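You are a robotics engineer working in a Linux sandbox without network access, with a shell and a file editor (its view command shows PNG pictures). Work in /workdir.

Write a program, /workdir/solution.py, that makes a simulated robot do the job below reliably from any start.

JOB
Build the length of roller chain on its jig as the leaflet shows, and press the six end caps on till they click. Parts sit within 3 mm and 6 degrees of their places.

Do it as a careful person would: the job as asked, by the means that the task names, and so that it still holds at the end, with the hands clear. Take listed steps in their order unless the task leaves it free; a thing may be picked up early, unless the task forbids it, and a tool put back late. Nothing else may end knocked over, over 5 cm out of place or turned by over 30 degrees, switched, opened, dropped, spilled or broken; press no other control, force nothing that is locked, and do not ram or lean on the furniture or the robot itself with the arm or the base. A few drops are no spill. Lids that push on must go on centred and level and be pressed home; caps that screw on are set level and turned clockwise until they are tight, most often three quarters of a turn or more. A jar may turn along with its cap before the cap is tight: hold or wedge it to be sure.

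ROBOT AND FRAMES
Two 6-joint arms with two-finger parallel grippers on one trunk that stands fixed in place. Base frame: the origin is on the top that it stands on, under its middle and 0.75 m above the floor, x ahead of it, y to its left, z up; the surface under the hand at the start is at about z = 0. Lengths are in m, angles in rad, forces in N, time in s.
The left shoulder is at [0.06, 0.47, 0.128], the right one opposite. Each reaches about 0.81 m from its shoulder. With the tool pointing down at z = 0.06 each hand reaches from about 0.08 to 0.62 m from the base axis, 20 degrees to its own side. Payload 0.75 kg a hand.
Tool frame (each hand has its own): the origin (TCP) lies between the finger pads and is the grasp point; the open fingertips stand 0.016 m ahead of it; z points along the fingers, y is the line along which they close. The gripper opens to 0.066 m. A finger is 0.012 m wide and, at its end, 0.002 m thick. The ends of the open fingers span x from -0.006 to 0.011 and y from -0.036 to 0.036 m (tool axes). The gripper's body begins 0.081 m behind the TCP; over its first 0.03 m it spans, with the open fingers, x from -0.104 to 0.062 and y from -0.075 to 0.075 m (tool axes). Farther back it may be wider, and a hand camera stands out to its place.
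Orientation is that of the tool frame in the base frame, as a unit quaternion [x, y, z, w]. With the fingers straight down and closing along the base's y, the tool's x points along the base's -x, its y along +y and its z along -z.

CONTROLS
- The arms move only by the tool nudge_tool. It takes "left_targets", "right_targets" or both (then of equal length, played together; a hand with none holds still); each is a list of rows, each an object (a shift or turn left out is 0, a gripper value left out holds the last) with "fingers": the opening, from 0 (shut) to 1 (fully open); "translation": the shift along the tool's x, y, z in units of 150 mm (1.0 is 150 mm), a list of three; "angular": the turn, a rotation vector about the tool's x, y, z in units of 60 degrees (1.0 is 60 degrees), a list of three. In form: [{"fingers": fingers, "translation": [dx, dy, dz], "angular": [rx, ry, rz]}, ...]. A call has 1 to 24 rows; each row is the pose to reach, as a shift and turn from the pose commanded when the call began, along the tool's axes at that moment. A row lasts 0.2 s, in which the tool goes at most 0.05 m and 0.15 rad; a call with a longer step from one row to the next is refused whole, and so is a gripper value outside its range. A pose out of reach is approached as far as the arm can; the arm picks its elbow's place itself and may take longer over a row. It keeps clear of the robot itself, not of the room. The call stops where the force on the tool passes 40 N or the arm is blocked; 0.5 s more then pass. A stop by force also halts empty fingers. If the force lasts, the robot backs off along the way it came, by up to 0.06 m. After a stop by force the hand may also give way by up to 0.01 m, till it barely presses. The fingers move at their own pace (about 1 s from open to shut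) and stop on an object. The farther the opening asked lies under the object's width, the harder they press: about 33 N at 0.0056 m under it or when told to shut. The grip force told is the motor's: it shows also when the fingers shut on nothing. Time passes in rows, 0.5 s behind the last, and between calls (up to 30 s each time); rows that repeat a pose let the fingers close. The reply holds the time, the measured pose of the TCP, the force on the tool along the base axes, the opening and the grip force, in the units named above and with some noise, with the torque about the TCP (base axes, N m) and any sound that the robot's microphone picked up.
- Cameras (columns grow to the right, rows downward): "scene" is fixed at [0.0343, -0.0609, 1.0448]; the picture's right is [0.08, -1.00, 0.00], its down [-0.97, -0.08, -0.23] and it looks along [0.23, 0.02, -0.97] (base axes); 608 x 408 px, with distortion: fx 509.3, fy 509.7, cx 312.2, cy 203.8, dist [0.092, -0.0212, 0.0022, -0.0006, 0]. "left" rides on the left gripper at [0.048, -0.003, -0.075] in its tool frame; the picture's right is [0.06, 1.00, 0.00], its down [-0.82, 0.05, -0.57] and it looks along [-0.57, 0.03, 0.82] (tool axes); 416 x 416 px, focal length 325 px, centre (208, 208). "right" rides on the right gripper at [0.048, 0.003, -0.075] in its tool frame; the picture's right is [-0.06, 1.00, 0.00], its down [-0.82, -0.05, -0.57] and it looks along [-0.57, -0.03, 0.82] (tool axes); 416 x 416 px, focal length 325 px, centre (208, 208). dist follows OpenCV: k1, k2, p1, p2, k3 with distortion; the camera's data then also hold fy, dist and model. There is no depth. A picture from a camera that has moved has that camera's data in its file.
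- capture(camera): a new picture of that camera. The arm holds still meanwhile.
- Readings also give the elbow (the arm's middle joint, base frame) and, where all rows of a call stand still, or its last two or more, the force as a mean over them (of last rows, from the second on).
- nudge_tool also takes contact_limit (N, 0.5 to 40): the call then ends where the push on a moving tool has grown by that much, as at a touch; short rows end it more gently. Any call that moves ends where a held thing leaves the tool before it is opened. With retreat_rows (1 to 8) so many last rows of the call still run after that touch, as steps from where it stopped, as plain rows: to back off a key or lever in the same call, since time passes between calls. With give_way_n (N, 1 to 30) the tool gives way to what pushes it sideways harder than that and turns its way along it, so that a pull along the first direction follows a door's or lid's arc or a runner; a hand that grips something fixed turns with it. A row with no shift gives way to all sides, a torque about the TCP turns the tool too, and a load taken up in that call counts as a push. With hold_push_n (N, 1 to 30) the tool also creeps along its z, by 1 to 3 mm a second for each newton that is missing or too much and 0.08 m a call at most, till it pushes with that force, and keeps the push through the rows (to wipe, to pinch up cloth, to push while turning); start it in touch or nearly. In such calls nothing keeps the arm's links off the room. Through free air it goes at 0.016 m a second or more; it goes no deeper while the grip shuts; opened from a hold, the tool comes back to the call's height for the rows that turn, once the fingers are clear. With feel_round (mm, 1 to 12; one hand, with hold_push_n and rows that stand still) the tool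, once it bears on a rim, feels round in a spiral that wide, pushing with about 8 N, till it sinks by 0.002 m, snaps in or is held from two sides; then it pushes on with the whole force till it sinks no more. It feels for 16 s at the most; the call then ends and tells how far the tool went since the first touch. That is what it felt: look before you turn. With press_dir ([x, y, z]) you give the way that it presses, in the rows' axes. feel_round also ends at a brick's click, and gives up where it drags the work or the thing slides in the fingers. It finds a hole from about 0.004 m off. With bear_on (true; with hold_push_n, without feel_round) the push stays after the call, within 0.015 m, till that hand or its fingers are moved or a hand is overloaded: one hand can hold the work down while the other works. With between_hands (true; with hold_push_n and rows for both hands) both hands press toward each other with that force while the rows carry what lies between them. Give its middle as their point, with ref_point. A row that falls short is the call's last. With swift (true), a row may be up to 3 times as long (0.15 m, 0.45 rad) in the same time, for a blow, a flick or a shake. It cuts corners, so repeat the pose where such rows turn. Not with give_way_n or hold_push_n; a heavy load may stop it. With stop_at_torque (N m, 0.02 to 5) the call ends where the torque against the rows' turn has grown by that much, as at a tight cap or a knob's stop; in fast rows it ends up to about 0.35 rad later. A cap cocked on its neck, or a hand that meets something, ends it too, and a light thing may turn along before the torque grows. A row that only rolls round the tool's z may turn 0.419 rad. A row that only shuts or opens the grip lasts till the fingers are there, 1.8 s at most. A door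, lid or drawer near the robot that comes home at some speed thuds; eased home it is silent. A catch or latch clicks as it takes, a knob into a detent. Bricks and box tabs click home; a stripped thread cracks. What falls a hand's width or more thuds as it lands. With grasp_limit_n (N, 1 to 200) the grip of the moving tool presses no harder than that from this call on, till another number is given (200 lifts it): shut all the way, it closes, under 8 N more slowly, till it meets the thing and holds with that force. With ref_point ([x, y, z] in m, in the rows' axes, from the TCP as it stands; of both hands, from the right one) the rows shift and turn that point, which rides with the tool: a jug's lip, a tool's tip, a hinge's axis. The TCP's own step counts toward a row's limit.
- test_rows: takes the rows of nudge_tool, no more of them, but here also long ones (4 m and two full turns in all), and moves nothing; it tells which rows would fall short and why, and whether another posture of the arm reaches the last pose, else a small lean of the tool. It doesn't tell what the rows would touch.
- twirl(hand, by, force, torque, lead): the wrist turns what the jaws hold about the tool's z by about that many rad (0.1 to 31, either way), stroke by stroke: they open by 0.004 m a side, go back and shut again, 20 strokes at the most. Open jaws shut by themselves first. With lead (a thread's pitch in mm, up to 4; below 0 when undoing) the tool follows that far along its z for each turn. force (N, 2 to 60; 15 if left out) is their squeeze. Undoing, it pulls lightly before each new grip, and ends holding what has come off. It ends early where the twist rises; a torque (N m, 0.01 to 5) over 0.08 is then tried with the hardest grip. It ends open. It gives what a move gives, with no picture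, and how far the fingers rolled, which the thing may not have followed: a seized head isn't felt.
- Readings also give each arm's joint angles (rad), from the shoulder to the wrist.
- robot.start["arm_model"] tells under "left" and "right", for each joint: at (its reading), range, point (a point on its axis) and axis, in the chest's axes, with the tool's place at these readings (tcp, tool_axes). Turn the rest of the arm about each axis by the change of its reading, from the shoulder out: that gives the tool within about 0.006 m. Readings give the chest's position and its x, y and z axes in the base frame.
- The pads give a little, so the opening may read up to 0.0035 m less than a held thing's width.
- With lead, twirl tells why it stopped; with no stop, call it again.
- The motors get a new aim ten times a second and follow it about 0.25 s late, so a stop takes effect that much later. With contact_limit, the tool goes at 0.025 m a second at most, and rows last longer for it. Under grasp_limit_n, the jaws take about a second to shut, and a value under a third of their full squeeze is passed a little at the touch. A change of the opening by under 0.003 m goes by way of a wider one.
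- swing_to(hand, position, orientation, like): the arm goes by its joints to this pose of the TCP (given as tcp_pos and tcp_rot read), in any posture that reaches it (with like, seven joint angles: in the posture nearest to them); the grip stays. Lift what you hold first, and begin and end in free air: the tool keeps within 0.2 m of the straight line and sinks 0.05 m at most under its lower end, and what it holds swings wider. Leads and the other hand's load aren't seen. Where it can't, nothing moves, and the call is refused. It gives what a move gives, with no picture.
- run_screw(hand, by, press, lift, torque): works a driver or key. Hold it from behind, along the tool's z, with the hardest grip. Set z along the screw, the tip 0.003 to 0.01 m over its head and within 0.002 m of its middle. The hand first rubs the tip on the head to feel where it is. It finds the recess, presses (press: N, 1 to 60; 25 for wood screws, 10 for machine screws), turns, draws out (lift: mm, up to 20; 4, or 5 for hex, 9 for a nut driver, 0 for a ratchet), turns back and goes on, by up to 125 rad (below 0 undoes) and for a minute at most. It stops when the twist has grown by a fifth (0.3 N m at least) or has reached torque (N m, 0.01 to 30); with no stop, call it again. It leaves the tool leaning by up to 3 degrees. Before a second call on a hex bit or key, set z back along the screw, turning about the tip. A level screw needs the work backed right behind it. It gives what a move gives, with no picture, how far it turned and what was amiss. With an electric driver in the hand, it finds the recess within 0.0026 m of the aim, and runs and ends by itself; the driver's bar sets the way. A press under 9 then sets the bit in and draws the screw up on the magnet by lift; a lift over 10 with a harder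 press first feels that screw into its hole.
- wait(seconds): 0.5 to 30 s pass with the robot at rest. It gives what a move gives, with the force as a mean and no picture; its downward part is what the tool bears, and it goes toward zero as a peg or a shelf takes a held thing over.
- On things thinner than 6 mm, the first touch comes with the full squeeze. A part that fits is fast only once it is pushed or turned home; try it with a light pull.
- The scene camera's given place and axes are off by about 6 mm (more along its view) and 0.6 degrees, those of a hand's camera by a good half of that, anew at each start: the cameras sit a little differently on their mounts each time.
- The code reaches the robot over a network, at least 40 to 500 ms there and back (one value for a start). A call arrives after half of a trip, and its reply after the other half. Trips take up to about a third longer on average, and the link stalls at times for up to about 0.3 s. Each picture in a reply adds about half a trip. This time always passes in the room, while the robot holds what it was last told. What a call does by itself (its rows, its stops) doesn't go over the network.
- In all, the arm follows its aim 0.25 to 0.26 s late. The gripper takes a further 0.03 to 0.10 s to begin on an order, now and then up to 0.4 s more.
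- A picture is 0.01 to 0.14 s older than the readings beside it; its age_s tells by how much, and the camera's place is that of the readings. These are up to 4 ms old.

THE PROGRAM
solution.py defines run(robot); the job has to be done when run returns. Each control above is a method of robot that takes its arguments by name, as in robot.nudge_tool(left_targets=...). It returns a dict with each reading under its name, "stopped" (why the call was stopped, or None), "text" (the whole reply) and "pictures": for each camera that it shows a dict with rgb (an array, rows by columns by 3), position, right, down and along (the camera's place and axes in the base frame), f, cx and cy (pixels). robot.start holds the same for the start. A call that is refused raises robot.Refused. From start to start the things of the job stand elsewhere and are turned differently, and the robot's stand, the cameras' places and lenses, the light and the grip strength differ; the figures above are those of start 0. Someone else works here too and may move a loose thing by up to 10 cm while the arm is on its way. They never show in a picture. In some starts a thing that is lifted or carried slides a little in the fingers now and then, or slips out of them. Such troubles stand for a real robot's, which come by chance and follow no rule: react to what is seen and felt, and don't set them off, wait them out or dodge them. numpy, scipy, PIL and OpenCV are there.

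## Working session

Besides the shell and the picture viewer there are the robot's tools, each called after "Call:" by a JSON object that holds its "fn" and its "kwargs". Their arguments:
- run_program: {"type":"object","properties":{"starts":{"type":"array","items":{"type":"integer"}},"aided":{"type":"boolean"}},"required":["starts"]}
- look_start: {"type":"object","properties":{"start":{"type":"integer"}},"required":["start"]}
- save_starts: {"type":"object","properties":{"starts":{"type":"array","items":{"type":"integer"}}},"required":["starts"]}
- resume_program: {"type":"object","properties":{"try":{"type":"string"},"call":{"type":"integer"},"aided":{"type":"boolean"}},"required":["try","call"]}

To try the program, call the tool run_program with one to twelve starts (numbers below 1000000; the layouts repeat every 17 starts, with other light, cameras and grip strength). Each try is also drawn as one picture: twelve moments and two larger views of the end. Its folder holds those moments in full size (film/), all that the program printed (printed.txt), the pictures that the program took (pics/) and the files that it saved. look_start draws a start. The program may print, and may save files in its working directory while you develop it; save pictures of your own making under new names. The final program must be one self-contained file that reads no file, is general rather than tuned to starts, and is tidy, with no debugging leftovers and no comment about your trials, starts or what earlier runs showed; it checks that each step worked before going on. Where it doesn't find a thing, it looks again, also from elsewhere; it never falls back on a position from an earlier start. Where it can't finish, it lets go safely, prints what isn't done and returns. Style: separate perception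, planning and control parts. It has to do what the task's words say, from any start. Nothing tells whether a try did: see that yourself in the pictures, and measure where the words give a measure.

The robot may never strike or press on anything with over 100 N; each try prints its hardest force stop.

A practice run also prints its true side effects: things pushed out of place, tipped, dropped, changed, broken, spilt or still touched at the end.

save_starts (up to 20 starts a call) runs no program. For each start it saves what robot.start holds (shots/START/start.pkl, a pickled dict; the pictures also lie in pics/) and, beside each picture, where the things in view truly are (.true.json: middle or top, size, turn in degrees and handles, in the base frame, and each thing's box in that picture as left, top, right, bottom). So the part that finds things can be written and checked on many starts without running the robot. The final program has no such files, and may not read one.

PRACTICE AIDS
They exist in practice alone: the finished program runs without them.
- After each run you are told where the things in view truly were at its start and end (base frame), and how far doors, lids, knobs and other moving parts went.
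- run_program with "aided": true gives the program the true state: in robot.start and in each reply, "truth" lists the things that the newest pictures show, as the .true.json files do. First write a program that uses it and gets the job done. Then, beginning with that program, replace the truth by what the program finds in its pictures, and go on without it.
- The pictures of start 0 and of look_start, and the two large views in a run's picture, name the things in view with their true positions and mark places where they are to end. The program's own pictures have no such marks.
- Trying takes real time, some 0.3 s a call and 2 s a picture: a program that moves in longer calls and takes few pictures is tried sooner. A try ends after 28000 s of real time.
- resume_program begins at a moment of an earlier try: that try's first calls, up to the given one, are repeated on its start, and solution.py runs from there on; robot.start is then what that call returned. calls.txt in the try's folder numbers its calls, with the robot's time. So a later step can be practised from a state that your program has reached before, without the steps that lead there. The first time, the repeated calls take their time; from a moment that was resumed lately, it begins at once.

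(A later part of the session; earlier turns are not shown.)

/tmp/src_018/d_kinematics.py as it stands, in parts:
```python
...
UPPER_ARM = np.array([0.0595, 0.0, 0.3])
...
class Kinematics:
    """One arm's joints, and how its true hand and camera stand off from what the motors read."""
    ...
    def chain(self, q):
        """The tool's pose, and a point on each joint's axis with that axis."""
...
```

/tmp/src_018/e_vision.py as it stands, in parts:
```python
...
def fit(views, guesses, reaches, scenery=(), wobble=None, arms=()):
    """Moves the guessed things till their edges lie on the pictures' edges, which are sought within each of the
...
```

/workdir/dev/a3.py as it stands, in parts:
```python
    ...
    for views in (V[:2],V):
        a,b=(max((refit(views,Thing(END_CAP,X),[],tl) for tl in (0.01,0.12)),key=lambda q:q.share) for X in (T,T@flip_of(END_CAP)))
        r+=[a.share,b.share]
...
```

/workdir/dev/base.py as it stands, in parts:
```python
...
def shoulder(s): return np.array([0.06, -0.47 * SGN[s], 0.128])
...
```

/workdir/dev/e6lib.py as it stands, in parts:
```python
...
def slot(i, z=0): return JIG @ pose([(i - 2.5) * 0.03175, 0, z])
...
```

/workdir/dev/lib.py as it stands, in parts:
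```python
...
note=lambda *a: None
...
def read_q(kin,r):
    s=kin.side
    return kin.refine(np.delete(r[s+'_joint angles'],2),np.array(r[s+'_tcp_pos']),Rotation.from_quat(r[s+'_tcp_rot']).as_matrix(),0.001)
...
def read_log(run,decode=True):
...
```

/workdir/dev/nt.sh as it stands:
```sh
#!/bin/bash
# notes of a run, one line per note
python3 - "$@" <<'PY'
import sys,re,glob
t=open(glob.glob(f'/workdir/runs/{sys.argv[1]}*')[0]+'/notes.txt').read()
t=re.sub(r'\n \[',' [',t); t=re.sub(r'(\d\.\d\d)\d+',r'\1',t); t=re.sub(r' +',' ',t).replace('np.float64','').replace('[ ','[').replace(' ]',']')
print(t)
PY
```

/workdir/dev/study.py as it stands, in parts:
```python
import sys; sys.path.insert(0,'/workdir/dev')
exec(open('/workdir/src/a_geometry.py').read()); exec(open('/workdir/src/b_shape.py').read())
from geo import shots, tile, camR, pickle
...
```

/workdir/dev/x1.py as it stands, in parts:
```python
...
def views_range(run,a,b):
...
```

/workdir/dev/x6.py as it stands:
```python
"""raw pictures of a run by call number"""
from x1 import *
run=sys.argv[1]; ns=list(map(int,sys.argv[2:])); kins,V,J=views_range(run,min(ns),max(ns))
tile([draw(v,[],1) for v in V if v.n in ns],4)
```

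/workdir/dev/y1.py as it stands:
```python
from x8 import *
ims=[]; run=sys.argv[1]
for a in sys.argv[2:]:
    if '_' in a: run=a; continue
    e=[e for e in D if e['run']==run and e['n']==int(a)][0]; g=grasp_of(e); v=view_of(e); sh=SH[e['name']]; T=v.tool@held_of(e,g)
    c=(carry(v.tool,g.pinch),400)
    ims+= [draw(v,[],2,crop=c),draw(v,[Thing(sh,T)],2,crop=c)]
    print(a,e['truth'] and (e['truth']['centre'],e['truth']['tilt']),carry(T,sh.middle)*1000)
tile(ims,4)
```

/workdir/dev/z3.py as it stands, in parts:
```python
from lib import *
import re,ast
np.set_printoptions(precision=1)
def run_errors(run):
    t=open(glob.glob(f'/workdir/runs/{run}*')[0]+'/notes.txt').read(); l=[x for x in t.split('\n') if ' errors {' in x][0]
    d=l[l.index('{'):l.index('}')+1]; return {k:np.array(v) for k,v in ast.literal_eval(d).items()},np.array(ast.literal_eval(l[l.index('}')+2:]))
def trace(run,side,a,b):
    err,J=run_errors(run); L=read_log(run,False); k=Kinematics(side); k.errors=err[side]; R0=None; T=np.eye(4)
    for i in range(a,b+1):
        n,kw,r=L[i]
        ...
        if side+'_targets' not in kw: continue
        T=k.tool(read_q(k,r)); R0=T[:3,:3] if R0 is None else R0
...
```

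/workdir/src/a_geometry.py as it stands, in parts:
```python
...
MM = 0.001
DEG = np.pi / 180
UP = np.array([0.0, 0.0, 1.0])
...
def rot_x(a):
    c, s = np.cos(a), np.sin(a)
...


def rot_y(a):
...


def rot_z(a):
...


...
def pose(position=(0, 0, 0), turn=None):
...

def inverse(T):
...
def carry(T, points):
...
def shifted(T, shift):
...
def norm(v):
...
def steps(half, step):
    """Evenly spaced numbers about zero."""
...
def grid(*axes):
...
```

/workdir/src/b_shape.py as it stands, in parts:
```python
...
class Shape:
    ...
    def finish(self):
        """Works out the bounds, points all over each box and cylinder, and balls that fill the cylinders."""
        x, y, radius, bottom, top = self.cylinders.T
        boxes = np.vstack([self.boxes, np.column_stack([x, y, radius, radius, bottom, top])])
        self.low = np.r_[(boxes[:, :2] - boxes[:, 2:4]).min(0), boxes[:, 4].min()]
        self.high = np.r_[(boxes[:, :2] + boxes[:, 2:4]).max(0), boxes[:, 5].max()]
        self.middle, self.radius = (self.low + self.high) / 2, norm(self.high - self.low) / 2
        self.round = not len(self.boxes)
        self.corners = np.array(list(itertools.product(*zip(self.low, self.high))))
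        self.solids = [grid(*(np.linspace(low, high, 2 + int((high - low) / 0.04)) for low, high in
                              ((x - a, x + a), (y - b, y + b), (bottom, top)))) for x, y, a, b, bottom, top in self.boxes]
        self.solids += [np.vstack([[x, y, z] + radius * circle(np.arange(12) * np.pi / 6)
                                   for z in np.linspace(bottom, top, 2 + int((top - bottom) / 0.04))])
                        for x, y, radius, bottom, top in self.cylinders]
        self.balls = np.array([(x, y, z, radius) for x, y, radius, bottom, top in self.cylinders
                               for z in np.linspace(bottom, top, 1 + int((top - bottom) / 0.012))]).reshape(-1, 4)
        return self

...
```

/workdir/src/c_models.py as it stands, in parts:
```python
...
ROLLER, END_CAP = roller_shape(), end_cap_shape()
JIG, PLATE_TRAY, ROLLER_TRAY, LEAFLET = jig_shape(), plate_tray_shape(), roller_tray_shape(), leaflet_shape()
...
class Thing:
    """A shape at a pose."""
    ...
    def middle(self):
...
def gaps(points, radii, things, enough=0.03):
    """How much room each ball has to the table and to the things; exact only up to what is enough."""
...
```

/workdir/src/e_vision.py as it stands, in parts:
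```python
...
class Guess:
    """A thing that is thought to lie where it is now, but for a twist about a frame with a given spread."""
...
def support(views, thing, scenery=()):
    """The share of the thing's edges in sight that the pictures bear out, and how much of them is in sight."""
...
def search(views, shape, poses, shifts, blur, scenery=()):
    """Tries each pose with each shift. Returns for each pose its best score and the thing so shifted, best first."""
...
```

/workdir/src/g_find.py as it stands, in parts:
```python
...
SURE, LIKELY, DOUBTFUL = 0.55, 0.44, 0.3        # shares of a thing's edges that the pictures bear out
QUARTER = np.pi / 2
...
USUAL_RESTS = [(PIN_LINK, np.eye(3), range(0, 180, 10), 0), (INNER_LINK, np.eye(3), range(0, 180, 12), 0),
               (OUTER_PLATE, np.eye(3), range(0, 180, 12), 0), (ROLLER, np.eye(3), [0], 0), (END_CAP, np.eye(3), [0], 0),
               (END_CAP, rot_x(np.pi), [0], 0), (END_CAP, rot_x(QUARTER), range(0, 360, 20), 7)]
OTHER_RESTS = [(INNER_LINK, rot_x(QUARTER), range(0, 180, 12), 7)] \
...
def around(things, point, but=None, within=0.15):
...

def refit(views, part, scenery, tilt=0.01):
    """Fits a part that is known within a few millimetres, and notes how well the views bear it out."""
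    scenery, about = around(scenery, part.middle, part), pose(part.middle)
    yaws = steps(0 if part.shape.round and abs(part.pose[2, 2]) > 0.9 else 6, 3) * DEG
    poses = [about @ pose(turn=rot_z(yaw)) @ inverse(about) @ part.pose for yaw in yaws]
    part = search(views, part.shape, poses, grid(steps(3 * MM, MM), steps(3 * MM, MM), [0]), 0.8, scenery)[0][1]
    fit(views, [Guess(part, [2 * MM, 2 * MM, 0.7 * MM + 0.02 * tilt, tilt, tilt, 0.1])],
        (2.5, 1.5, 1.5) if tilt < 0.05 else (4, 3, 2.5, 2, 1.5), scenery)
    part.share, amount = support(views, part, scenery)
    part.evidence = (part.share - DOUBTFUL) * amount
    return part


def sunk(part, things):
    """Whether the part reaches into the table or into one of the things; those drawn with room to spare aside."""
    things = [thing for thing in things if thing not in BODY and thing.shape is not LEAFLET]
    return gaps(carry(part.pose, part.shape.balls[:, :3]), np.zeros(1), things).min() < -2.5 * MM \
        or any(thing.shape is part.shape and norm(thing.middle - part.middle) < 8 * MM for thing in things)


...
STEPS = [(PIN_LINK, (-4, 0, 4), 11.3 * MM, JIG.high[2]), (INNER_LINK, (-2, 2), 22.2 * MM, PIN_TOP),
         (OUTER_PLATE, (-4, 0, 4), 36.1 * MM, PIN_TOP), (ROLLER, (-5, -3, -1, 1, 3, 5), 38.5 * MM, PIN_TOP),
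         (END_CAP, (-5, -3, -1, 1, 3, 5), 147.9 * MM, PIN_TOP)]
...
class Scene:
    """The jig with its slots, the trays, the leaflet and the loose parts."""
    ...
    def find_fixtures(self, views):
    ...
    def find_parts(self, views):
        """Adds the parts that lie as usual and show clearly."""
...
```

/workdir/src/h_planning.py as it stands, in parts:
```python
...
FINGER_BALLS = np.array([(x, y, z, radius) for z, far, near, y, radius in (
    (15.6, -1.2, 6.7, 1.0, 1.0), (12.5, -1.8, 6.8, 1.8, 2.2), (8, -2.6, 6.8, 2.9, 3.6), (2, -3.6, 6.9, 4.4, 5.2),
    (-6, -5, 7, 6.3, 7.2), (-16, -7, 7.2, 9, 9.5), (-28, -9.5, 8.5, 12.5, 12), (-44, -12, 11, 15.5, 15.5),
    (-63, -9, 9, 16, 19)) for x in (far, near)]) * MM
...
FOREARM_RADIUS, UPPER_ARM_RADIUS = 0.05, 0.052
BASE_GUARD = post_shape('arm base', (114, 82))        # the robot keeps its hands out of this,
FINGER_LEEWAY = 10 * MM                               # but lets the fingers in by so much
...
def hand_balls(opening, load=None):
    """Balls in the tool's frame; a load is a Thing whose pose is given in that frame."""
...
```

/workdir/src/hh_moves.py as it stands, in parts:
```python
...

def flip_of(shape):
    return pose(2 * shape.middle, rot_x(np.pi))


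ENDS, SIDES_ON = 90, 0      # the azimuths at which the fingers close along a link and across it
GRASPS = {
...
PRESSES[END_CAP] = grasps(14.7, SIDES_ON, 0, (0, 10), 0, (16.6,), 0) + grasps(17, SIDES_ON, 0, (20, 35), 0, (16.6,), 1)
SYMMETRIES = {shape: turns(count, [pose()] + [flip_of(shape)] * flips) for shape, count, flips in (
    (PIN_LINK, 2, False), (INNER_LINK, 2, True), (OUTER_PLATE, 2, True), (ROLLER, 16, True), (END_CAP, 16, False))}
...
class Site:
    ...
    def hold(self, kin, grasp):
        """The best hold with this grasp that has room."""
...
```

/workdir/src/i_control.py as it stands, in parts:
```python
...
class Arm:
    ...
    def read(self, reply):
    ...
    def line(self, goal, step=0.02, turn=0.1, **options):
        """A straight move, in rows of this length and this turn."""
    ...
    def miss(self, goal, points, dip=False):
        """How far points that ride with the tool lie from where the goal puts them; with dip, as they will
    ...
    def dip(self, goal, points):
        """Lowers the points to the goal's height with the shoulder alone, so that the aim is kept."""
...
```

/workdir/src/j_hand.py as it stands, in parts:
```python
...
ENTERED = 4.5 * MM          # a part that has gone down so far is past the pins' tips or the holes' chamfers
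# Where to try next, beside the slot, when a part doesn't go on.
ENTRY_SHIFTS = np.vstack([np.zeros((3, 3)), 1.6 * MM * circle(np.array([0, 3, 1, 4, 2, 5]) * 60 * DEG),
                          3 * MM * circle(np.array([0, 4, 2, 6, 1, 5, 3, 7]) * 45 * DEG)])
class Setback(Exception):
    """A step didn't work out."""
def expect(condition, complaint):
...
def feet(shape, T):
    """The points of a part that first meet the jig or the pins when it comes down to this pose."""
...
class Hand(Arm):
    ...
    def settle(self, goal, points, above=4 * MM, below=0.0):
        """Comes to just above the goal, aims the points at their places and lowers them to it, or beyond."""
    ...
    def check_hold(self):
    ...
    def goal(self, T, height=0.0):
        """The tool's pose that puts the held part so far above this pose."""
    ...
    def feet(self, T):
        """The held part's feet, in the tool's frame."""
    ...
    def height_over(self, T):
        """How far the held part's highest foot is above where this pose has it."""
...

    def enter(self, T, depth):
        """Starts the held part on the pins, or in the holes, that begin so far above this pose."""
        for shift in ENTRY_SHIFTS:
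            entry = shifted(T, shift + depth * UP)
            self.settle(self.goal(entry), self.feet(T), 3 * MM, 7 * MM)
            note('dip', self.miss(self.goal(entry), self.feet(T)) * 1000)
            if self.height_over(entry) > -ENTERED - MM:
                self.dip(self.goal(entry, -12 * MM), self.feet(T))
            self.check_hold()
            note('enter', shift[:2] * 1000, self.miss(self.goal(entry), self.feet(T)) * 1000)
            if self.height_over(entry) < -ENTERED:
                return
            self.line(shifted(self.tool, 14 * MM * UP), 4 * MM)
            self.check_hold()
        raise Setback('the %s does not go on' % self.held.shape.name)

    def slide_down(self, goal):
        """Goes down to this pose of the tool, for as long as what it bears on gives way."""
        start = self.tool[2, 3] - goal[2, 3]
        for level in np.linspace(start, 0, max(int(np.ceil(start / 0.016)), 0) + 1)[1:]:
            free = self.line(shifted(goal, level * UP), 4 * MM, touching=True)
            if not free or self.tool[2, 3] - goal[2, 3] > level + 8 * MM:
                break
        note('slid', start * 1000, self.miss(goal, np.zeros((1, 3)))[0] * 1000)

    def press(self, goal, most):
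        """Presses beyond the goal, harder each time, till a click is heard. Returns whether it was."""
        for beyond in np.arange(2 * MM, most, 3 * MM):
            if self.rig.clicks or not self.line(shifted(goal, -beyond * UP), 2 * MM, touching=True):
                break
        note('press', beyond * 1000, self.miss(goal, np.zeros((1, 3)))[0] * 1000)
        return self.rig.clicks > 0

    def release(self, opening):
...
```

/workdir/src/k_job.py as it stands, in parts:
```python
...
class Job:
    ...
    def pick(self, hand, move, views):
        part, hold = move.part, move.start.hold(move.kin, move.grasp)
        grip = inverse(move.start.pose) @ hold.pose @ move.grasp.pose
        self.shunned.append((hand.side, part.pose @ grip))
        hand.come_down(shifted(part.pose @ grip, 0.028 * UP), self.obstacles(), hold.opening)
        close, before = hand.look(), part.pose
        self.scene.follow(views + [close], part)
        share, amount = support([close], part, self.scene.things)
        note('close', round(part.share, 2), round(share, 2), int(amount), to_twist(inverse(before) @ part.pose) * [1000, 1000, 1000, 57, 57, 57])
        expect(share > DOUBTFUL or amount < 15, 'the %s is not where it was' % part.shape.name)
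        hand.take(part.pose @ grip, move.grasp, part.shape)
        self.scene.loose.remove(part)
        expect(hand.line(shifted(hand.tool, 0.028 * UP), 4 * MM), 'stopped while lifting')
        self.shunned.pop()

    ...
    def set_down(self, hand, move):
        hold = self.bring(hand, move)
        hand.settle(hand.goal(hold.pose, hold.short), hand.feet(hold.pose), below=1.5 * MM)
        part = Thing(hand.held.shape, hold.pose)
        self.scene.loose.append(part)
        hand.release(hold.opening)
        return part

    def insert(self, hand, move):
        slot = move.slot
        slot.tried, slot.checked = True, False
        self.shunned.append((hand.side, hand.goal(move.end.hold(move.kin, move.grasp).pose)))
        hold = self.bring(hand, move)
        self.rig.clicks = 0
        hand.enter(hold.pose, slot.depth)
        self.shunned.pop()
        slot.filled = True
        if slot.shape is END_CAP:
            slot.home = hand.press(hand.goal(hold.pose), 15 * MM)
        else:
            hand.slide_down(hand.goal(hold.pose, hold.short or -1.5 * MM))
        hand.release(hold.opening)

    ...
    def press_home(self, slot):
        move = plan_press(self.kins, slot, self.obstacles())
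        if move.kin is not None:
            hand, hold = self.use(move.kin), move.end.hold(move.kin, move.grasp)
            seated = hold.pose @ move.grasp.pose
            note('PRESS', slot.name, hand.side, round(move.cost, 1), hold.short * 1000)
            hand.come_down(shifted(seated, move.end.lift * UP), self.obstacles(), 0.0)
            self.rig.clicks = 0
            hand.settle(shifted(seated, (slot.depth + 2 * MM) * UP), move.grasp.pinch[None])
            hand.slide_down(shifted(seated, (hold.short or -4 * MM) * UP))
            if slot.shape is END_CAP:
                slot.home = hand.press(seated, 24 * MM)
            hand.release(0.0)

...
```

```bash
cd /workdir; python - <<'E'
p='src/j_hand.py'; s=open(p).read()
a=s.index('    def enter(self, T, depth):'); b=s.index('    def slide_down(')
s=s[:a]+'''    def enter(self, entry):
        """Tries to start the held part on the pins, or in the holes, from this pose. Returns whether it went on."""
        self.settle(self.goal(entry), self.feet(entry), 3 * MM, 7 * MM)
        note('dip', self.miss(self.goal(entry), self.feet(entry)) * 1000)
        if self.height_over(entry) > -ENTERED - MM:
            self.dip(self.goal(entry, -12 * MM), self.feet(entry))
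        if not self.rig.clicks:
            self.check_hold()
        note('enter', self.miss(self.goal(entry), self.feet(entry)) * 1000)
        return self.rig.clicks > 0 or self.height_over(entry) < -ENTERED

    def put_on(self, T, depth, short):
        """Starts the held part so far above this pose and takes it down to it, or so far short of it. A cap has to
        click and any other part has to go well down; else it is lifted off for another try."""
        self.rig.clicks = 0
        for shift in ENTRY_SHIFTS:
            entry = shifted(T, shift + depth * UP)
            entered = self.enter(entry)
            if entered and self.held.shape is END_CAP:
                entered = self.press(self.goal(T))
            elif entered:
                self.slide_down(self.goal(T, short or -1.5 * MM))
                entered = self.height_over(T) < max(depth - WELL_ON, 6 * MM)
            if entered:
                return
            self.line(shifted(self.tool, max(14 * MM, 9 * MM - self.height_over(entry)) * UP), 4 * MM)
            self.check_hold()
        raise Setback('the %s does not go on' % self.held.shape.name)

'''+s[b:]
s=s.replace('''    def press(self, goal, most):''','''    def press(self, goal):''').replace('np.arange(2 * MM, most, 3 * MM)','np.arange(2, 24, 3) * MM')
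s=s.replace('''# Where to try next''','''WELL_ON = 20 * MM           # one that has gone down so far stays on its pins when it is let go
# Where to try next''')
open(p,'w').write(s)
p='src/k_job.py'; s=open(p).read()
a=s.index('        self.rig.clicks = 0\n        hand.enter('); b=s.index('        hand.release(hold.opening)\n\n    def looks_seated')
s=s[:a]+'''        hand.put_on(hold.pose, slot.depth, hold.short)
        self.shunned.pop()
        slot.filled, slot.home = True, self.rig.clicks > 0
'''+s[b:]
s=s.replace('hand.press(seated, 24 * MM)','hand.press(seated)')
s=s.replace('''        expect(share > DOUBTFUL or amount < 15, 'the %s is not where it was' % part.shape.name)
''','''        expect((share > DOUBTFUL or amount < 15) and before[:3, 2] @ part.pose[:3, 2] > 0,
               'the %s is not as it seemed' % part.shape.name)
''')
open(p,'w').write(s)
p='src/hh_moves.py'; s=open(p).read()
s=s.replace('''def flip_of(shape):
    return pose(2 * shape.middle, rot_x(np.pi))


''','').replace('[flip_of(shape)] * flips','[shape.flip] * flips')
open(p,'w').write(s)
p='src/b_shape.py'; s=open(p).read()
s=s.replace('''        self.round = not len(self.boxes)
''','''        self.round, self.flip = not len(self.boxes), pose(2 * self.middle, rot_x(np.pi))
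''')
open(p,'w').write(s)
p='src/g_find.py'; s=open(p).read()
a=s.index('def refit('); b=s.index('def sunk(')
s=s[:a]+'''def refit(views, part, scenery, tilt=0.01):
    """Fits a part that is known within a few millimetres, and notes how well the views bear it out. A cap looks much
    the same either way up, so both ways are tried."""
    def fitted(T):
        poses = [about @ pose(turn=rot_z(yaw)) @ inverse(about) @ T for yaw in yaws]
        found = search(views, part.shape, poses, grid(steps(3 * MM, MM), steps(3 * MM, MM), [0]), 0.8, scenery)[0][1]
        fit(views, [Guess(found, [2 * MM, 2 * MM, 0.7 * MM + 0.02 * tilt, tilt, tilt, 0.1])],
            (2.5, 1.5, 1.5) if tilt < 0.05 else (4, 3, 2.5, 2, 1.5), scenery)
        found.share, amount = support(views, found, scenery)
        found.evidence = (found.share - DOUBTFUL) * amount
        return found

    scenery, about = around(scenery, part.middle, part), pose(part.middle)
    yaws = steps(0 if part.shape.round and abs(part.pose[2, 2]) > 0.9 else 6, 3) * DEG
    ways = [part.pose] + [part.pose @ part.shape.flip] * (part.shape is END_CAP)
    return max(map(fitted, ways), key=lambda found: found.share + 0.01 * found.pose[2, 2])


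'''+s[b:]
s=s.replace('''(ROLLER, np.eye(3), [0], 0), (END_CAP, np.eye(3), [0], 0),
               (END_CAP, rot_x(np.pi), [0], 0), (END_CAP, rot_x(QUARTER), range(0, 360, 20), 7)]''','''(ROLLER, np.eye(3), [0], 0),
               (END_CAP, np.eye(3), [0], 0), (END_CAP, rot_x(QUARTER), range(0, 360, 20), 7)]''')
open(p,'w').write(s)
E
sed -i 's/flip_of(END_CAP)/END_CAP.flip/' dev/a3.py; grep -n "flip_of" src/*.py; cd dev; cat > a5.py <<'E'
"""Survey regression on logged runs."""
from x1 import *
import re,subprocess
NAMES={'roller':'conveyor roller'}
for run in sys.argv[1:]:
    t=subprocess.run(['/workdir/dev/nt.sh',run],capture_output=True,text=True).stdout
    n=int(re.search(r'#(\d+) found',t)[1]); was=re.search(r'found (\[.*\])',t)[1]
    kins,V,J=views_range(run,0,n); sc=Scene(Thing(JIG,J)); t0=time.time()
    sc.find_fixtures(V); sc.find_parts(V)
    truth={}
    for v in V:
        for x in v.truth or []: truth[x['name'],round(x['centre'][0]*50),round(x['centre'][1]*50)]=x
    bad=[]
    for p in sc.loose:
        d=min([norm(np.array(x['centre'])[:2]-p.middle[:2]) for x in truth.values() if p.shape.name in x['name']]+[1])
        if d>0.02 or p.pose[2,2]<0.9: bad.append((p.shape.name,np.round(p.middle*1000),round(d*1000),round(p.pose[2,2],1)))
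    print(run,'was',was,[sum(p.shape is s[0] for p in sc.loose) for s in STEPS],len(sc.trays),'minshare',[int(100*min([p.share for p in sc.loose if p.shape is s[0]]+[1])) for s in STEPS],'minev',[int(min([p.evidence for p in sc.loose if p.shape is s[0]]+[999])) for s in STEPS],bad,'%.0fs'%(time.time()-t0),flush=True)
E
(timeout 570 python a5.py $(cd ../runs; ls -d 024*) > /tmp/o0 2>&1 & timeout 570 python a5.py $(cd ../runs; ls -d 022*) > /tmp/o1 2>&1; wait); cat /tmp/o0 /tmp/o1
```

```text
024_start153 was [3, 1, 3, 6, 6] [3, 1, 3, 6, 6] 2 minshare [63, 79, 68, 71, 78] minev [108, 218, 117, 149, 80] [('end cap', array([ 211., -484.,   24.]), 66, np.float64(1.0)), ('end cap', array([ 256., -472.,   23.]), 82, np.float64(1.0)), ('end cap', array([ 239., -409.,   24.]), 49, np.float64(1.0)), ('end cap', array([ 223., -347.,   23.]), 49, np.float64(1.0))] 39s
024_start154 was [3, 2, 3, 6, 6] [3, 2, 3, 6, 6] 2 minshare [67, 82, 69, 78, 76] minev [139, 253, 134, 143, 83] [('end cap', array([ 241., -429.,   24.]), 64, np.float64(1.0)), ('end cap', array([ 287., -364.,   24.]), 58, np.float64(1.0)), ('end cap', array([ 286., -299.,   24.]), 58, np.float64(1.0)), ('end cap', array([ 289., -428.,   24.]), 86, np.float64(1.0))] 28s
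024_start155 was [2, 2, 3, 6, 6] [2, 2, 3, 6, 6] 2 minshare [73, 77, 67, 80, 83] minev [149, 171, 76, 145, 71] [('end cap', array([ 246., -463.,   24.]), 80, np.float64(1.0)), ('end cap', array([ 267., -401.,   24.]), 48, np.float64(1.0)), ('end cap', array([ 287., -340.,   24.]), 82, np.float64(1.0)), ('end cap', array([ 201., -448.,   24.]), 63, np.float64(1.0))] 29s
024_start156 was [3, 2, 3, 6, 6] [3, 2, 3, 6, 6] 2 minshare [65, 84, 71, 63, 83] minev [157, 190, 139, 105, 136] [('end cap', array([ 264., -406.,   24.]), 43, np.float64(1.0)), ('end cap', array([ 255., -342.,   24.]), 43, np.float64(1.0)), ('end cap', array([ 227., -478.,   24.]), 66, np.float64(1.0)), ('end cap', array([ 274., -471.,   24.]), 78, np.float64(1.0))] 22s
024_start157 was [3, 2, 3, 6, 6] [3, 2, 3, 6, 6] 2 minshare [59, 84, 61, 72, 78] minev [122, 144, 106, 109, 64] [('end cap', array([ 202., -131.,   24.]), 47, np.float64(1.0)), ('end cap', array([ 169., -257.,   23.]), 82, np.float64(1.0)), ('end cap', array([ 123., -245.,   23.]), 67, np.float64(1.0)), ('end cap', array([ 185., -194.,   23.]), 46, np.float64(1.0))] 19s
024_start158 was [3, 2, 3, 6, 6] [3, 2, 3, 6, 6] 2 minshare [62, 79, 72, 73, 77] minev [110, 201, 75, 125, 128] [('end cap', array([ 232., -344.,   24.]), 41, np.float64(1.0)), ('end cap', array([ 230., -409.,   24.]), 76, np.float64(1.0)), ('end cap', array([ 235., -279.,   24.]), 58, np.float64(1.0)), ('end cap', array([ 218., -497.,    8.]), 156, np.float64(1.0))] 17s
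024_start159 was [3, 2, 3, 6, 6] [3, 2, 3, 6, 6] 2 minshare [72, 84, 67, 77, 90] minev [85, 260, 115, 113, 84] [('end cap', array([ 170., -358.,   24.]), 64, np.float64(1.0)), ('end cap', array([ 216., -367.,   24.]), 81, np.float64(1.0)), ('end cap', array([ 240., -239.,   24.]), 50, np.float64(1.0)), ('end cap', array([ 228., -303.,   24.]), 50, np.float64(1.0))] 18s
024_start161 was [2, 2, 2, 6, 6] [2, 2, 2, 6, 6] 2 minshare [72, 72, 74, 78, 84] minev [146, 186, 158, 126, 67] [('end cap', array([ 140., -239.,   24.]), 46, np.float64(1.0)), ('end cap', array([ 152., -175.,   24.]), 45, np.float64(1.0)), ('end cap', array([ 164., -111.,   24.]), 45, np.float64(1.0))] 33s
024_start162 was [3, 2, 3, 6, 6] [3, 2, 3, 6, 6] 2 minshare [66, 72, 65, 66, 85] minev [117, 95, 118, 83, 98] [('end cap', array([ 233., -337.,   24.]), 80, np.float64(1.0)), ('end cap', array([ 229., -207.,   24.]), 50, np.float64(1.0)), ('end cap', array([ 231., -272.,   24.]), 50, np.float64(1.0)), ('end cap', array([ 186., -338.,   24.]), 63, np.float64(1.0))] 20s
024_start163 was [3, 2, 3, 6, 6] [3, 2, 3, 6, 6] 2 minshare [70, 82, 61, 72, 82] minev [134, 233, 116, 138, 127] [('end cap', array([ 201., -174.,   24.]), 43, np.float64(1.0)), ('end cap', array([ 161., -306.,   24.]), 65, np.float64(1.0)), ('end cap', array([ 204., -239.,   24.]), 43, np.float64(1.0)), ('end cap', array([ 208., -304.,   24.]), 78, np.float64(1.0))] 18s
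024_start164 was [3, 1, 3, 6, 6] [3, 1, 3, 6, 6] 2 minshare [71, 81, 81, 77, 83] minev [126, 199, 72, 138, 141] [('end cap', array([ 251., -367.,   24.]), 46, np.float64(1.0))] 26s
024_start167 was [3, 2, 3, 6, 6] [3, 2, 3, 6, 6] 2 minshare [71, 83, 73, 72, 81] minev [168, 132, 102, 93, 137] [('end cap', array([ 261., -220.,   24.]), 46, np.float64(1.0)), ('end cap', array([ 255., -156.,   24.]), 45, np.float64(1.0)), ('end cap', array([ 266., -285.,   24.]), 45, np.float64(1.0))] 18s
022_start136 was [3, 1, 3, 6, 6] [3, 1, 3, 6, 6] 2 minshare [71, 82, 77, 73, 67] minev [159, 258, 113, 151, 100] [('end cap', array([ 222., -347.,   23.]), 48, np.float64(1.0)), ('end cap', array([ 239., -410.,   24.]), 48, np.float64(1.0)), ('end cap', array([ 256., -472.,   24.]), 82, np.float64(1.0)), ('end cap', array([ 210., -484.,   24.]), 66, np.float64(1.0))] 31s
022_start137 was [3, 2, 3, 6, 6] [3, 2, 3, 6, 6] 2 minshare [71, 80, 76, 73, 78] minev [151, 226, 142, 162, 70] [('end cap', array([ 289., -428.,   24.]), 86, np.float64(1.0)), ('end cap', array([ 286., -298.,   24.]), 58, np.float64(1.0)), ('end cap', array([ 287., -363.,   24.]), 58, np.float64(1.0)), ('end cap', array([ 242., -429.,   24.]), 64, np.float64(1.0))] 25s
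022_start138 was [2, 2, 3, 6, 6] [2, 2, 3, 6, 6] 2 minshare [63, 82, 62, 72, 76] minev [164, 224, 67, 133, 55] [('end cap', array([ 247., -463.,   24.]), 79, np.float64(1.0)), ('end cap', array([ 267., -401.,   24.]), 49, np.float64(1.0)), ('end cap', array([ 288., -340.,   24.]), 83, np.float64(1.0)), ('end cap', array([ 201., -448.,   24.]), 62, np.float64(1.0))] 26s
022_start139 was [3, 2, 3, 6, 6] [3, 2, 3, 6, 6] 2 minshare [56, 75, 60, 76, 78] minev [103, 219, 107, 148, 95] [('end cap', array([ 226., -477.,   24.]), 65, np.float64(1.0)), ('end cap', array([ 255., -342.,   23.]), 43, np.float64(1.0)), ('end cap', array([ 263., -406.,   24.]), 42, np.float64(1.0)), ('end cap', array([ 273., -470.,   24.]), 77, np.float64(1.0))] 26s
022_start140 was [3, 2, 3, 6, 6] [3, 2, 3, 6, 6] 2 minshare [59, 67, 56, 72, 74] minev [98, 163, 85, 135, 50] [('end cap', array([ 169., -256.,   24.]), 47, np.float64(1.0)), ('end cap', array([ 186., -193.,   24.]), 47, np.float64(1.0))] 20s
022_start142 was [3, 2, 3, 6, 6] [3, 2, 3, 6, 6] 2 minshare [72, 78, 65, 75, 77] minev [125, 199, 106, 111, 118] [('end cap', array([ 240., -239.,   24.]), 49, np.float64(1.0)), ('end cap', array([ 228., -303.,   23.]), 50, np.float64(1.0)), ('end cap', array([ 216., -367.,   23.]), 49, np.float64(1.0))] 21s
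022_start144 was [2, 2, 3, 6, 6] [2, 2, 3, 6, 6] 2 minshare [70, 77, 69, 74, 84] minev [158, 168, 43, 144, 68] [('end cap', array([ 140., -239.,   24.]), 46, np.float64(1.0)), ('end cap', array([ 152., -175.,   24.]), 46, np.float64(1.0)), ('end cap', array([ 164., -111.,   24.]), 45, np.float64(1.0)), ('outer plate', array([406., 207.,   2.]), 231, np.float64(1.0))] 34s
022_start146 was [3, 2, 3, 6, 6] [3, 2, 3, 6, 6] 2 minshare [72, 84, 71, 72, 80] minev [163, 148, 119, 108, 60] [('end cap', array([ 201., -174.,   23.]), 43, np.float64(1.0)), ('end cap', array([ 208., -304.,   23.]), 78, np.float64(1.0)), ('end cap', array([ 204., -239.,   24.]), 43, np.float64(1.0)), ('end cap', array([ 161., -307.,   23.]), 66, np.float64(1.0))] 20s
022_start148 was [3, 2, 3, 6, 6] [3, 2, 3, 6, 6] 2 minshare [72, 79, 74, 72, 83] minev [162, 221, 122, 112, 107] [('end cap', array([ 259., -428.,   24.]), 79, np.float64(1.0)), ('end cap', array([ 234., -507.,    9.]), 141, np.float64(1.0)), ('end cap', array([ 251., -363.,   24.]), 46, np.float64(1.0)), ('end cap', array([ 243., -299.,   24.]), 46, np.float64(1.0))] 19s
022_start150 was [3, 2, 3, 6, 6] [3, 2, 3, 6, 6] 2 minshare [64, 79, 64, 66, 81] minev [112, 171, 116, 70, 117] [('end cap', array([ 261., -220.,   23.]), 45, np.float64(1.0)), ('end cap', array([ 255., -156.,   24.]), 45, np.float64(1.0)), ('end cap', array([ 219., -289.,   24.]), 65, np.float64(1.0)), ('end cap', array([ 266., -285.,   24.]), 79, np.float64(1.0))] 17s
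022_start151 was [3, 2, 3, 6, 6] [3, 2, 3, 6, 6] 2 minshare [67, 88, 72, 73, 80] minev [99, 289, 131, 126, 125] [('end cap', array([ 213., -376.,   24.]), 45, np.float64(1.0)), ('end cap', array([ 230., -313.,   24.]), 45, np.float64(1.0)), ('end cap', array([ 248., -250.,   24.]), 45, np.float64(1.0))] 20s
022_start152 was [3, 2, 3, 6, 6] [3, 2, 3, 6, 6] 2 minshare [72, 83, 75, 74, 70] minev [106, 254, 142, 138, 77] [('end cap', array([ 253., -407.,   24.]), 54, np.float64(1.0)), ('end cap', array([ 227., -347.,   24.]), 54, np.float64(1.0)), ('end cap', array([ 278., -466.,   24.]), 55, np.float64(1.0))] 20s
```

```bash
cd /workdir/dev; ./nt.sh 022_start144 | grep -E "found|SETBACK|MOVE outer|heard th" | cut -c1-140; echo; ./nt.sh 024_start161 | awk '{n=$1; gsub(/[^0-9]/,"",n); if (n+0>=405 && n+0<=440) print}' | cut -c1-170; P="outer plate" python z3.py 024_start161 left 414 428 | cut -c1-150
```

```text
#114 found [2, 2, 3, 6, 6] 2
#145 found [3, 2, 3, 6, 6] 2
#164 SETBACK stopped on the way up
#239 found [2, 2, 3, 6, 6] 2
#274 found [2, 2, 3, 6, 6] 2
#541 MOVE outer plate 1 left 8.3 [208.3 492.4 16.2] [160. 0. 0.] w 47.4 lean 0 at [0. 0. 1.1] deep 15.6
#579 MOVE outer plate 1 left 2.6 [161.8 -0.8 1.7] slot w 15.7 lean 0 at [0. 0. 1.1] deep 15.6
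#623 MOVE outer plate 2 left 1.3 [224.4 423.3 25.4] slot w 15.7 lean 0 at [0. 0. 1.1] deep 12.0
#661 MOVE outer plate 3 left 1.3 [226.1 353.4 24.9] slot w 15.7 lean 0 at [0. 0. 1.1] deep 12.0
#749 SETBACK the fingers do not get down to the roller
#821 found [0, 0, 0, 5, 6] 2

#421 !! stopped in row 6 (left hand): the force on the tool passed its limit at 41 N (the readings are from after the stop); the commanded pose is now the measured one []
#423 take miss [1.7 0.2 1.9] open 45.90
#428 in hand 0.9 [2.1 0.7 0.9 -0.1 -0.4 -0.3]
#434 dip [[1.4 -0. -8.9] [1.3 -0. -8.2]]
#435 in hand 0.72 [2.2 0.7 0.8 -0.1 -0.4 -0.3]
#435 enter [0. 0.] [[1.5 -0.3 -8.5] [1.4 -0.3 -7.7]]
414 2 [213.9 493.2  39.6] [0. 0. 0.] open 66.1 [2.9, 2.1, -2.0]  
415 4 [214.  493.3  39.4] [-0.2  0.2 -0. ] open 65.9 [-8.7, -0.3, 15.3]  
416 2 [214.  493.8  39.6] [-0.1  0.1 -0.1] open 66.1 [5.3, 2.9, -1.7]  
417 2 [213.9 493.1  39.6] [-0.4  0.1 -0.1] open 66.1 [3.5, 0.3, -4.1]  
418 2 [213.8 493.2  39.6] [-0.4  0.1 -0.1] open 66.1 [0.3, -1.4, -0.3]  
419 2 [213.7 493.7  39.7] [-0.2  0.2 -0.1] open 66.1 [4.1, 0.7, -2.2]  
420 4 [213.7 493.5  39. ] [-0.5  0.4 -0.3] open 65.7 [-14.8, -1.0, 19.1]  
421 6 [214.2 493.4  39.3] [-0.8  1.  -0.5] open 65.9 [3.7, 0.1, 3.2]  stopped in row 6 (left hand): 
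422 2 [214.1 493.4  39.4] [-0.8  0.9 -0.6] open 65.9 [3.8, -0.2, 3.0]  
423 2 [214.  493.5  39.4] [-0.7  0.9 -0.9] open 45.9 [5.2, 0.2, 0.3]  
424 8 [212.6 493.3  66.1] [-0.5  0.7 -0.9] open 45.9 [1.7, 0.7, -7.3]  
425 14 [213.6 493.3 214.1] [-0.3  0.9 -1.2] open 45.9 [-3.9, -1.4, -6.4]  
426 15 [271.9 165.3 206.5] [-0.6 42.1 -1. ] open 45.9 [-8.2, 7.4, -4.2]  
427 3 [272.1 165.1 190.6] [-0.7 42.  -1.1] open 45.9 [2.3, -1.0, 4.6]  
428 capture [([0.261, 0.165, 0.179], -90.0, 4)]
```

```bash
cd /workdir/dev; ./nt.sh 024_start163 | awk '{n=$1; gsub(/[^0-9]/,"",n); if ((n+0>=205 && n+0<=232)||(n+0>=425&&n+0<=452)||(n+0>=515&&n+0<=535)||(n+0>=1010&&n+0<=1030)) print}' | cut -c1-230
```

```text
#208 side 0.73 [-0.1 -0.1 -0. -0.1 0.1 0.2]
#208 MOVE pin link 3 left 3.5 [353.1 7.9 72.7] slot w 37.1 lean 15 at [0. 0. 105.] deep 15.0
#211 close 0.72 0.7 91 [0.1 -0.1 0.1 0.1 -0.1 -0.2]
#227 SETBACK the fingers do not get down to the pin link
#427 slid 127.74 [1.4 -0.2 3.8]
#435 seat inner link 2 0.47 0.47 -1.0
#441 side 0.85 [0. -0.1 0.1 0. 0. -0.]
#441 MOVE outer plate 1 left 1.6 [202.8 421. 25.1] slot w 15.7 lean 20 at [0. 0. 1.1] deep 12.0
#445 close 0.85 0.85 64 [0.2 -0. -0.1 -0. -0.1 0.1]
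#446 !! None ["left hand out of reach, approached as far as the arm can: row 4 (row 4: the arm would meet the robot's body; short by 0.00 m and 0.0 rad)"]
#446 SETBACK stopped close to the goal
#517 found [0, 0, 3, 6, 6] 2
#523 side 0.86 [0. -0. 0.2 0. -0.3 0.]
#523 MOVE outer plate 1 left 1.6 [202.7 420.9 24.9] slot w 15.7 lean 20 at [0. 0. 1.1] deep 12.0
#527 close 0.79 0.69 64 [0. -0. 0.1 -0. 0.1 0.]
#529 !! None ["left hand out of reach, approached as far as the arm can: row 3 (row 3: the arm would meet the robot's body; short by 0.00 m and 0.0 rad)"]
#529 SETBACK stopped close to the goal
#1017 seat roller 4 -0.1 0.02 120.5
#1017 found [0, 0, 0, 2, 6] 2
#1021 !! None ["left hand out of reach, approached as far as the arm can: row 20 (row 20: the arm can't take that pose from this posture; short by 0.02 m and 0.05 rad)"]
#1021 SETBACK stopped on the way
```

```bash
cd /workdir/dev; cat > /tmp/a2.py <<'E'
import sys; sys.path.insert(0,'/workdir/dev')
from z3 import *
for run,side,ns in (('024_start163','left',(444,446,529,1021)),):
  err,J=run_errors(run); L=read_log(run,False); kin=Kinematics(side); kin.errors=err[side]
  for n in ns:
    r=L[n][2]; q=read_q(kin,r); balls=hand_balls(r[side+'_opening']); ch=kin.chain(q); read=carry(ch[0],balls[:,:3])
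    own=len(balls); guarded=balls[:,3]-FINGER_LEEWAY*(np.arange(own)<2*len(FINGER_BALLS))
    g=gaps(read+0.1*UP,guarded,[Thing(BASE_GUARD,pose([*kin.shoulder[:2],0.1]))])
    upper=rot_z(kin.sign*q[0])@rot_y(q[1])@UP; al=np.clip((read-kin.shoulder)@upper,0,UPPER_ARM[2])[:,None]; u=norm(read-kin.shoulder-al*upper)-balls[:,3]-UPPER_ARM_RADIUS
    print(n,q,'tcp',ch[0][:3,3]*1000,'z',ch[0][:3,2]*100,'x',ch[0][:3,0]*100,'guard',g.min()*1000,balls[g.argmin()]*1000,read[g.argmin()]*1000,'upper',u.min()*1000,balls[u.argmin()]*1000,r[side+'_opening'])
E
python /tmp/a2.py; ./nt.sh 024_start163 | awk '{n=$1; gsub(/[^0-9]/,"",n); if ((n+0>=590 && n+0<=625)) print}' | cut -c1-200;  python z3.py 024_start163 left 209 227 | cut -c1-150; cat ../src/d_kinematics.py | head -40
```

```text
444 [ 0.7 -0.4  2.6 -0.3  1.2 -0.7] tcp [205.4 414.5  64.7] z [  2.2  34.  -94. ] x [ 3.2 94.  34. ] guard 16.502215628073607 [  8.5 -29.5 -28.   12. ] [175.6 414.   93.6] upper 35.6692365199811 [  9. -62. -90.  26.] 0.034
446 [ 0.7 -0.3  2.6 -0.3  1.1 -0.7] tcp [205.5 415.2  49.5] z [  3.3  33.9 -94. ] x [ 3.6 94.  34. ] guard 11.503702921457112 [ 11.  -32.5 -44.   15.5] [172.  412.1  94. ] upper 31.978112447884225 [  9. -62. -90.  26.] 0.034
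529 [ 0.7 -0.3  2.6 -0.3  1.1  2.4] tcp [207.5 417.6  46.5] z [  2.8  33.8 -94.1] x [ -3.1 -94.  -33.9] guard 10.264283910883709 [-12.   32.5 -44.   15.5] [174.2 415.3  91.5] upper 32.19702241368543 [ -9.  62. -90.  26.] 0.034
1021 [-1.1 -0.6  1.1  0.7  1.7  2.2] tcp [240.2 518.5 594.1] z [ 88.6  21.4 -41.2] x [ 46.3 -47.6  74.8] guard 30.0 [-1.2 34.  15.6  1. ] [252.3 493.4 569.1] upper 232.29439885748565 [ -89.    7. -114.   31.] 0.066
#601 found [0, 0, 3, 6, 6] 2
#606 side 0.71 [0.1 0.2 -0.5 -0.1 -0. 0.2]
#606 MOVE outer plate 1 left 2.4 [202.6 420.9 24.5] slot w 15.7 lean 40 at [0. 0. 1.1] deep 12.0
#609 close 0.69 0.68 63 [0.1 0.1 0.6 0. -0.1 -0.1]
#619 take miss [0.1 -1.1 0.4] open 14.9
#625 in hand 0.67 [-0.6 -0.5 1.4 0. -0.8 0.]
209 5 [354.4  10.3 208.3] [0. 0. 0.] open 54.8 [-8.2, 17.2, -6.7]  
210 5 [350.    5.6 142.6] [ 1.   0.2 -0.4] open 54.8 [9.1, -17.9, 3.4]  
211 capture [([0.357, 0.01, 0.073], 84.0, 0)]
212 4 [352.2   9.5 127.9] [ 0.4 -0.1 -0.4] open 54.8 [9.7, -17.0, 1.9]  
213 3 [350.4   7.4 122.9] [-0.  -0.3 -0.7] open 54.8 [6.0, -11.7, 2.8]  
214 2 [351.3   8.2 123.3] [ 0.2 -0.6 -0.7] open 54.8 [-1.8, 3.4, -3.7]  
215 2 [353.1   8.6 123.8] [ 0.2 -1.1 -0.6] open 54.8 [5.8, -8.9, 0.4]  
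216 2 [352.4   7.5 123.8] [-0.1 -0.9 -0.8] open 54.8 [7.1, -12.4, 0.6]  
217 2 [352.2   8.2 123.8] [ 0.1 -0.8 -0.7] open 54.8 [3.7, -6.4, -1.1]  
218 5 [351.2   8.5 123.6] [ 0.2 -0.6 -0.7] open 54.8 [-4.4, 8.3, -1.3]  
219 2 [351.6   7.9 123.9] [ 0.1 -0.7 -1. ] open 54.8 [5.8, -12.0, 1.3]  
220 2 [351.7   7.9 124. ] [ 0.1 -0.7 -1. ] open 54.8 [5.5, -12.4, 0.5]  
221 5 [350.9   8.  123.8] [ 0.1 -0.5 -1. ] open 54.8 [-1.0, 2.7, -0.9]  
222 2 [351.    7.9 123.9] [ 0.1 -0.5 -1. ] open 54.8 [5.3, -10.4, 0.9]  
223 2 [351.1   8.  124. ] [ 0.  -0.5 -1. ] open 54.8 [5.5, -9.4, -0.4]  
224 2 [351.6   8.3 124.4] [ 0.  -0.6 -0.9] open 54.8 [1.1, -1.8, -1.9]  
225 2 [351.6   8.3 124.7] [-0.  -0.6 -0.9] open 54.8 [2.6, -4.4, -1.7]  
226 2 [351.6   8.3 124.9] [-0.  -0.6 -0.9] open 54.8 [2.6, -4.8, -1.9]  
227 5 [351.4   8.1 124.8] [-0.1 -0.5 -1. ] open 54.8 [-3.0, 7.0, -1.5]  


# ======================================================================================================
# Kinematics
# ======================================================================================================

SIDES = ('left', 'right')
UPPER_ARM = np.array([0.0595, 0.0, 0.3])
FOREARM, HAND_LENGTH, WRIST_REACH = 0.3, 0.2, 0.592
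JOINT_LOW = np.array([-2.9, -1.72, 0.1, -2.8, 0.2, -2.9])
JOINT_HIGH = np.array([2.9, 1.17, 3.02, 2.8, 2.12, 2.9])
FULL_OPENING = 0.066


class Kinematics:
    """One arm's joints, and how its true hand and camera stand off from what the motors read."""

    # Spread of the errors: camera mount (6), joint zeros (6), the arm's stand (6).
    SPREAD = np.r_[3 * MM, 3 * MM, 6 * MM, [0.005] * 3, 0.015, 0.02, 0.02, 0.05, 0.05, 0.05, [3 * MM] * 3, [0.008] * 3]

    def __init__(self, side):
        self.side = side
        self.sign = 1.0 if side == 'right' else -1.0
        self.shoulder = np.array([0.06, -0.47 * self.sign, 0.128])
        self.errors = np.zeros(18)
        self.given_mount = np.eye(4)

    def chain(self, q):
        """The tool's pose, and a point on each joint's axis with that axis."""
        R1 = rot_z(self.sign * q[0])
        elbow = self.shoulder + R1 @ rot_y(q[1]) @ UPPER_ARM
        R3 = R1 @ rot_y(q[1] + q[2])
        wrist = elbow + FOREARM * R3[:, 2]
        R5 = R3 @ rot_z(self.sign * q[3]) @ rot_y(q[4])
        tool = pose(wrist + HAND_LENGTH * R5[:, 2], R5 @ rot_z(self.sign * q[5]))
        points = np.array([self.shoulder, self.shoulder, elbow, wrist, wrist, wrist])
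        axes = np.array([self.sign * UP, R1[:, 1], R1[:, 1], self.sign * R3[:, 2], R5[:, 1], self.sign * R5[:, 2]])
        return tool, points, axes

    def read_pose(self, q):
```

```bash
cd /workdir/dev; ./nt.sh 024_start153 | awk '{n=$1; gsub(/[^0-9]/,"",n); if ((n+0>=300 && n+0<=540)) print}' | grep -v " dip " | cut -c1-150; python y1.py 024_start153 412 421 517 524
```

```text
#302 close 0.52 0.69 100 [-0.3 0.4 0.3 0.5 0.5 -0.2]
#310 SETBACK the fingers do not get down to the inner link
#388 found [0, 2, 3, 6, 6] 2
#393 side 0.46 [-0.3 -1.1 0.6 0.1 0.3 0.1]
#393 MOVE inner link 1 left 3.0 [217.6 80.7 6.6] slot w 47.4 lean 55 at [0. 0. 7.] deep 13.5
#396 close 0.54 0.71 100 [0. -0.3 0. 0.1 -0.1 -0.1]
#401 take miss [1.2 -0.4 -0.7] open 46.19
#406 in hand 0.69 [0. -0.4 3.4 1. 2.6 0.8]
#412 in hand 0.72 [0.4 -0.3 2.7 0.4 3.2 0.4]
#412 enter [0. 0.] [[1.3 -1.5 -1.9] [0.5 -1.5 -1.8]]
#414 in hand 0.71 [0.5 -0.3 2.7 -0. 3.9 0.2]
#420 in hand 0.66 [0.8 -0.3 1.9 -0.4 3.2 -0.]
#420 enter [0. 0.] [[-1.1 -1.2 -1.6] [-1.3 -1.2 -1.3]]
#422 in hand 0.72 [0.5 -0.3 2.7 -0.5 3.4 -0.1]
#428 in hand 0.65 [0.5 -0.3 2.7 -0.5 3.7 0.]
#428 enter [0. 0.] [[-1. -1.8 -1.9] [-0.7 -1.8 -1.8]]
#430 in hand 0.74 [0.4 -0.3 2.8 -0.6 3.6 -0.1]
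#436 in hand 0.72 [0.9 -0.3 1.9 0.1 3.4 0.2]
#436 enter [1.6 0.] [[-2.1 -2.6 -1.7] [-1.7 -2.6 -1.6]]
#438 in hand 0.75 [0.5 -0.3 2.7 -0.4 3.8 -0.]
#444 in hand 0.63 [0.6 -0.3 2.7 -0.1 4. 0.1]
#444 enter [-1.6 0.] [[-0.4 -1.8 -1.8] [-0.4 -1.8 -1.7]]
#446 in hand 0.71 [0.5 -0.3 2.7 0.1 4.1 0.3]
#453 in hand 0.61 [0.6 -0.3 2.7 0. 4.2 0.3]
#453 enter [0.8 1.4] [[-0.6 -0.1 -4.3] [-0.7 -0.1 -4.]]
#455 in hand 0.73 [0.5 -0.3 2.9 -0.1 4.3 0.2]
#463 in hand 0.65 [0.5 -0.3 2.8 0.1 4.2 0.3]
#463 enter [-0.8 -1.4] [[-1. -1.7 -1.7] [-0.8 -1.7 -1.9]]
#465 in hand 0.73 [0.6 -0.3 2.8 0.1 4.6 0.3]
#475 in hand 0.65 [0.5 -0.3 2.9 -0.8 4.4 -0.2]
#475 enter [-0.8 1.4] [[-0.2 -0.1 -1.9] [-1.1 -0.1 -1.8]]
#477 in hand 0.74 [0.5 -0.3 2.9 -0.9 4.3 -0.2]
#483 in hand 0.65 [0.5 -0.4 3. -0.6 4.3 -0.]
#483 enter [0.8 -1.4] [[-0.4 -1.4 -2.8] [-0.5 -1.4 -2.7]]
#485 in hand 0.69 [0.4 -0.4 3. -1. 4. -0.3]
#493 in hand 0.62 [0.5 -0.4 2.9 -0.8 4.3 -0.1]
#493 enter [3. 0.] [[-0.9 -1.8 -2.6] [-0.7 -1.8 -2.3]]
#495 in hand 0.73 [0.4 -0.3 2.9 -0.7 3.9 -0.]
#501 in hand 0.68 [0.5 -0.4 2.9 -0.5 3.7 0.1]
#501 enter [-3. 0.] [[-0.8 -1.7 -1.7] [-0.8 -1.7 -1.6]]
#503 in hand 0.74 [0.4 -0.3 2.9 -0.6 3.5 0.]
#510 in hand 0.6 [0.5 -0.4 2.8 -0.4 3.8 0.1]
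#510 enter [0. 3.] [[-0.6 -1.1 -1.8] [-0.5 -1.1 -1.5]]
#512 in hand 0.7 [0.5 -0.3 2.9 -0.2 3.8 0.3]
#517 in hand 0.63 [-5.8 -1.1 13.7 1.8 3.5 1.5]
#517 enter [-0. -3.] [[12. -1.6 -2.2] [13.2 -1.6 -1.9]]
#519 in hand 0.72 [0.3 -0.5 3.1 -0.2 3.7 0.3]
#524 in hand 0.64 [0.5 -0.4 2.8 -0.4 4. 0.1]
#524 enter [2.1 2.1] [[-0.6 -1.2 -6.2] [-0.7 -1.2 -5.6]]
#533 slid 129.93 [3.3 -0.6 7.6]
#540 seat inner link 1 0.39 0.39 -1.0
412 ([0.257, -0.069, 0.163], 4) [263.21 -70.66 161.67]Traceback (most recent call last):
  File "/workdir/dev/y1.py", line 5, in <module>
    e=[e for e in D if e['run']==run and e['n']==int(a)][0]; g=grasp_of(e); v=view_of(e); sh=SH[e['name']]; T=v.tool@held_of(e,g)
      ~~~~~~~~~~~~~~~~~~~~~~~~~~~~~~~~~~~~~~~~~~~~~~~~~~^^^
IndexError: list index out of range
```

```bash
cd /workdir/dev; python x6.py 024_start153 406 412 517 524
```

```text
(no output)
```

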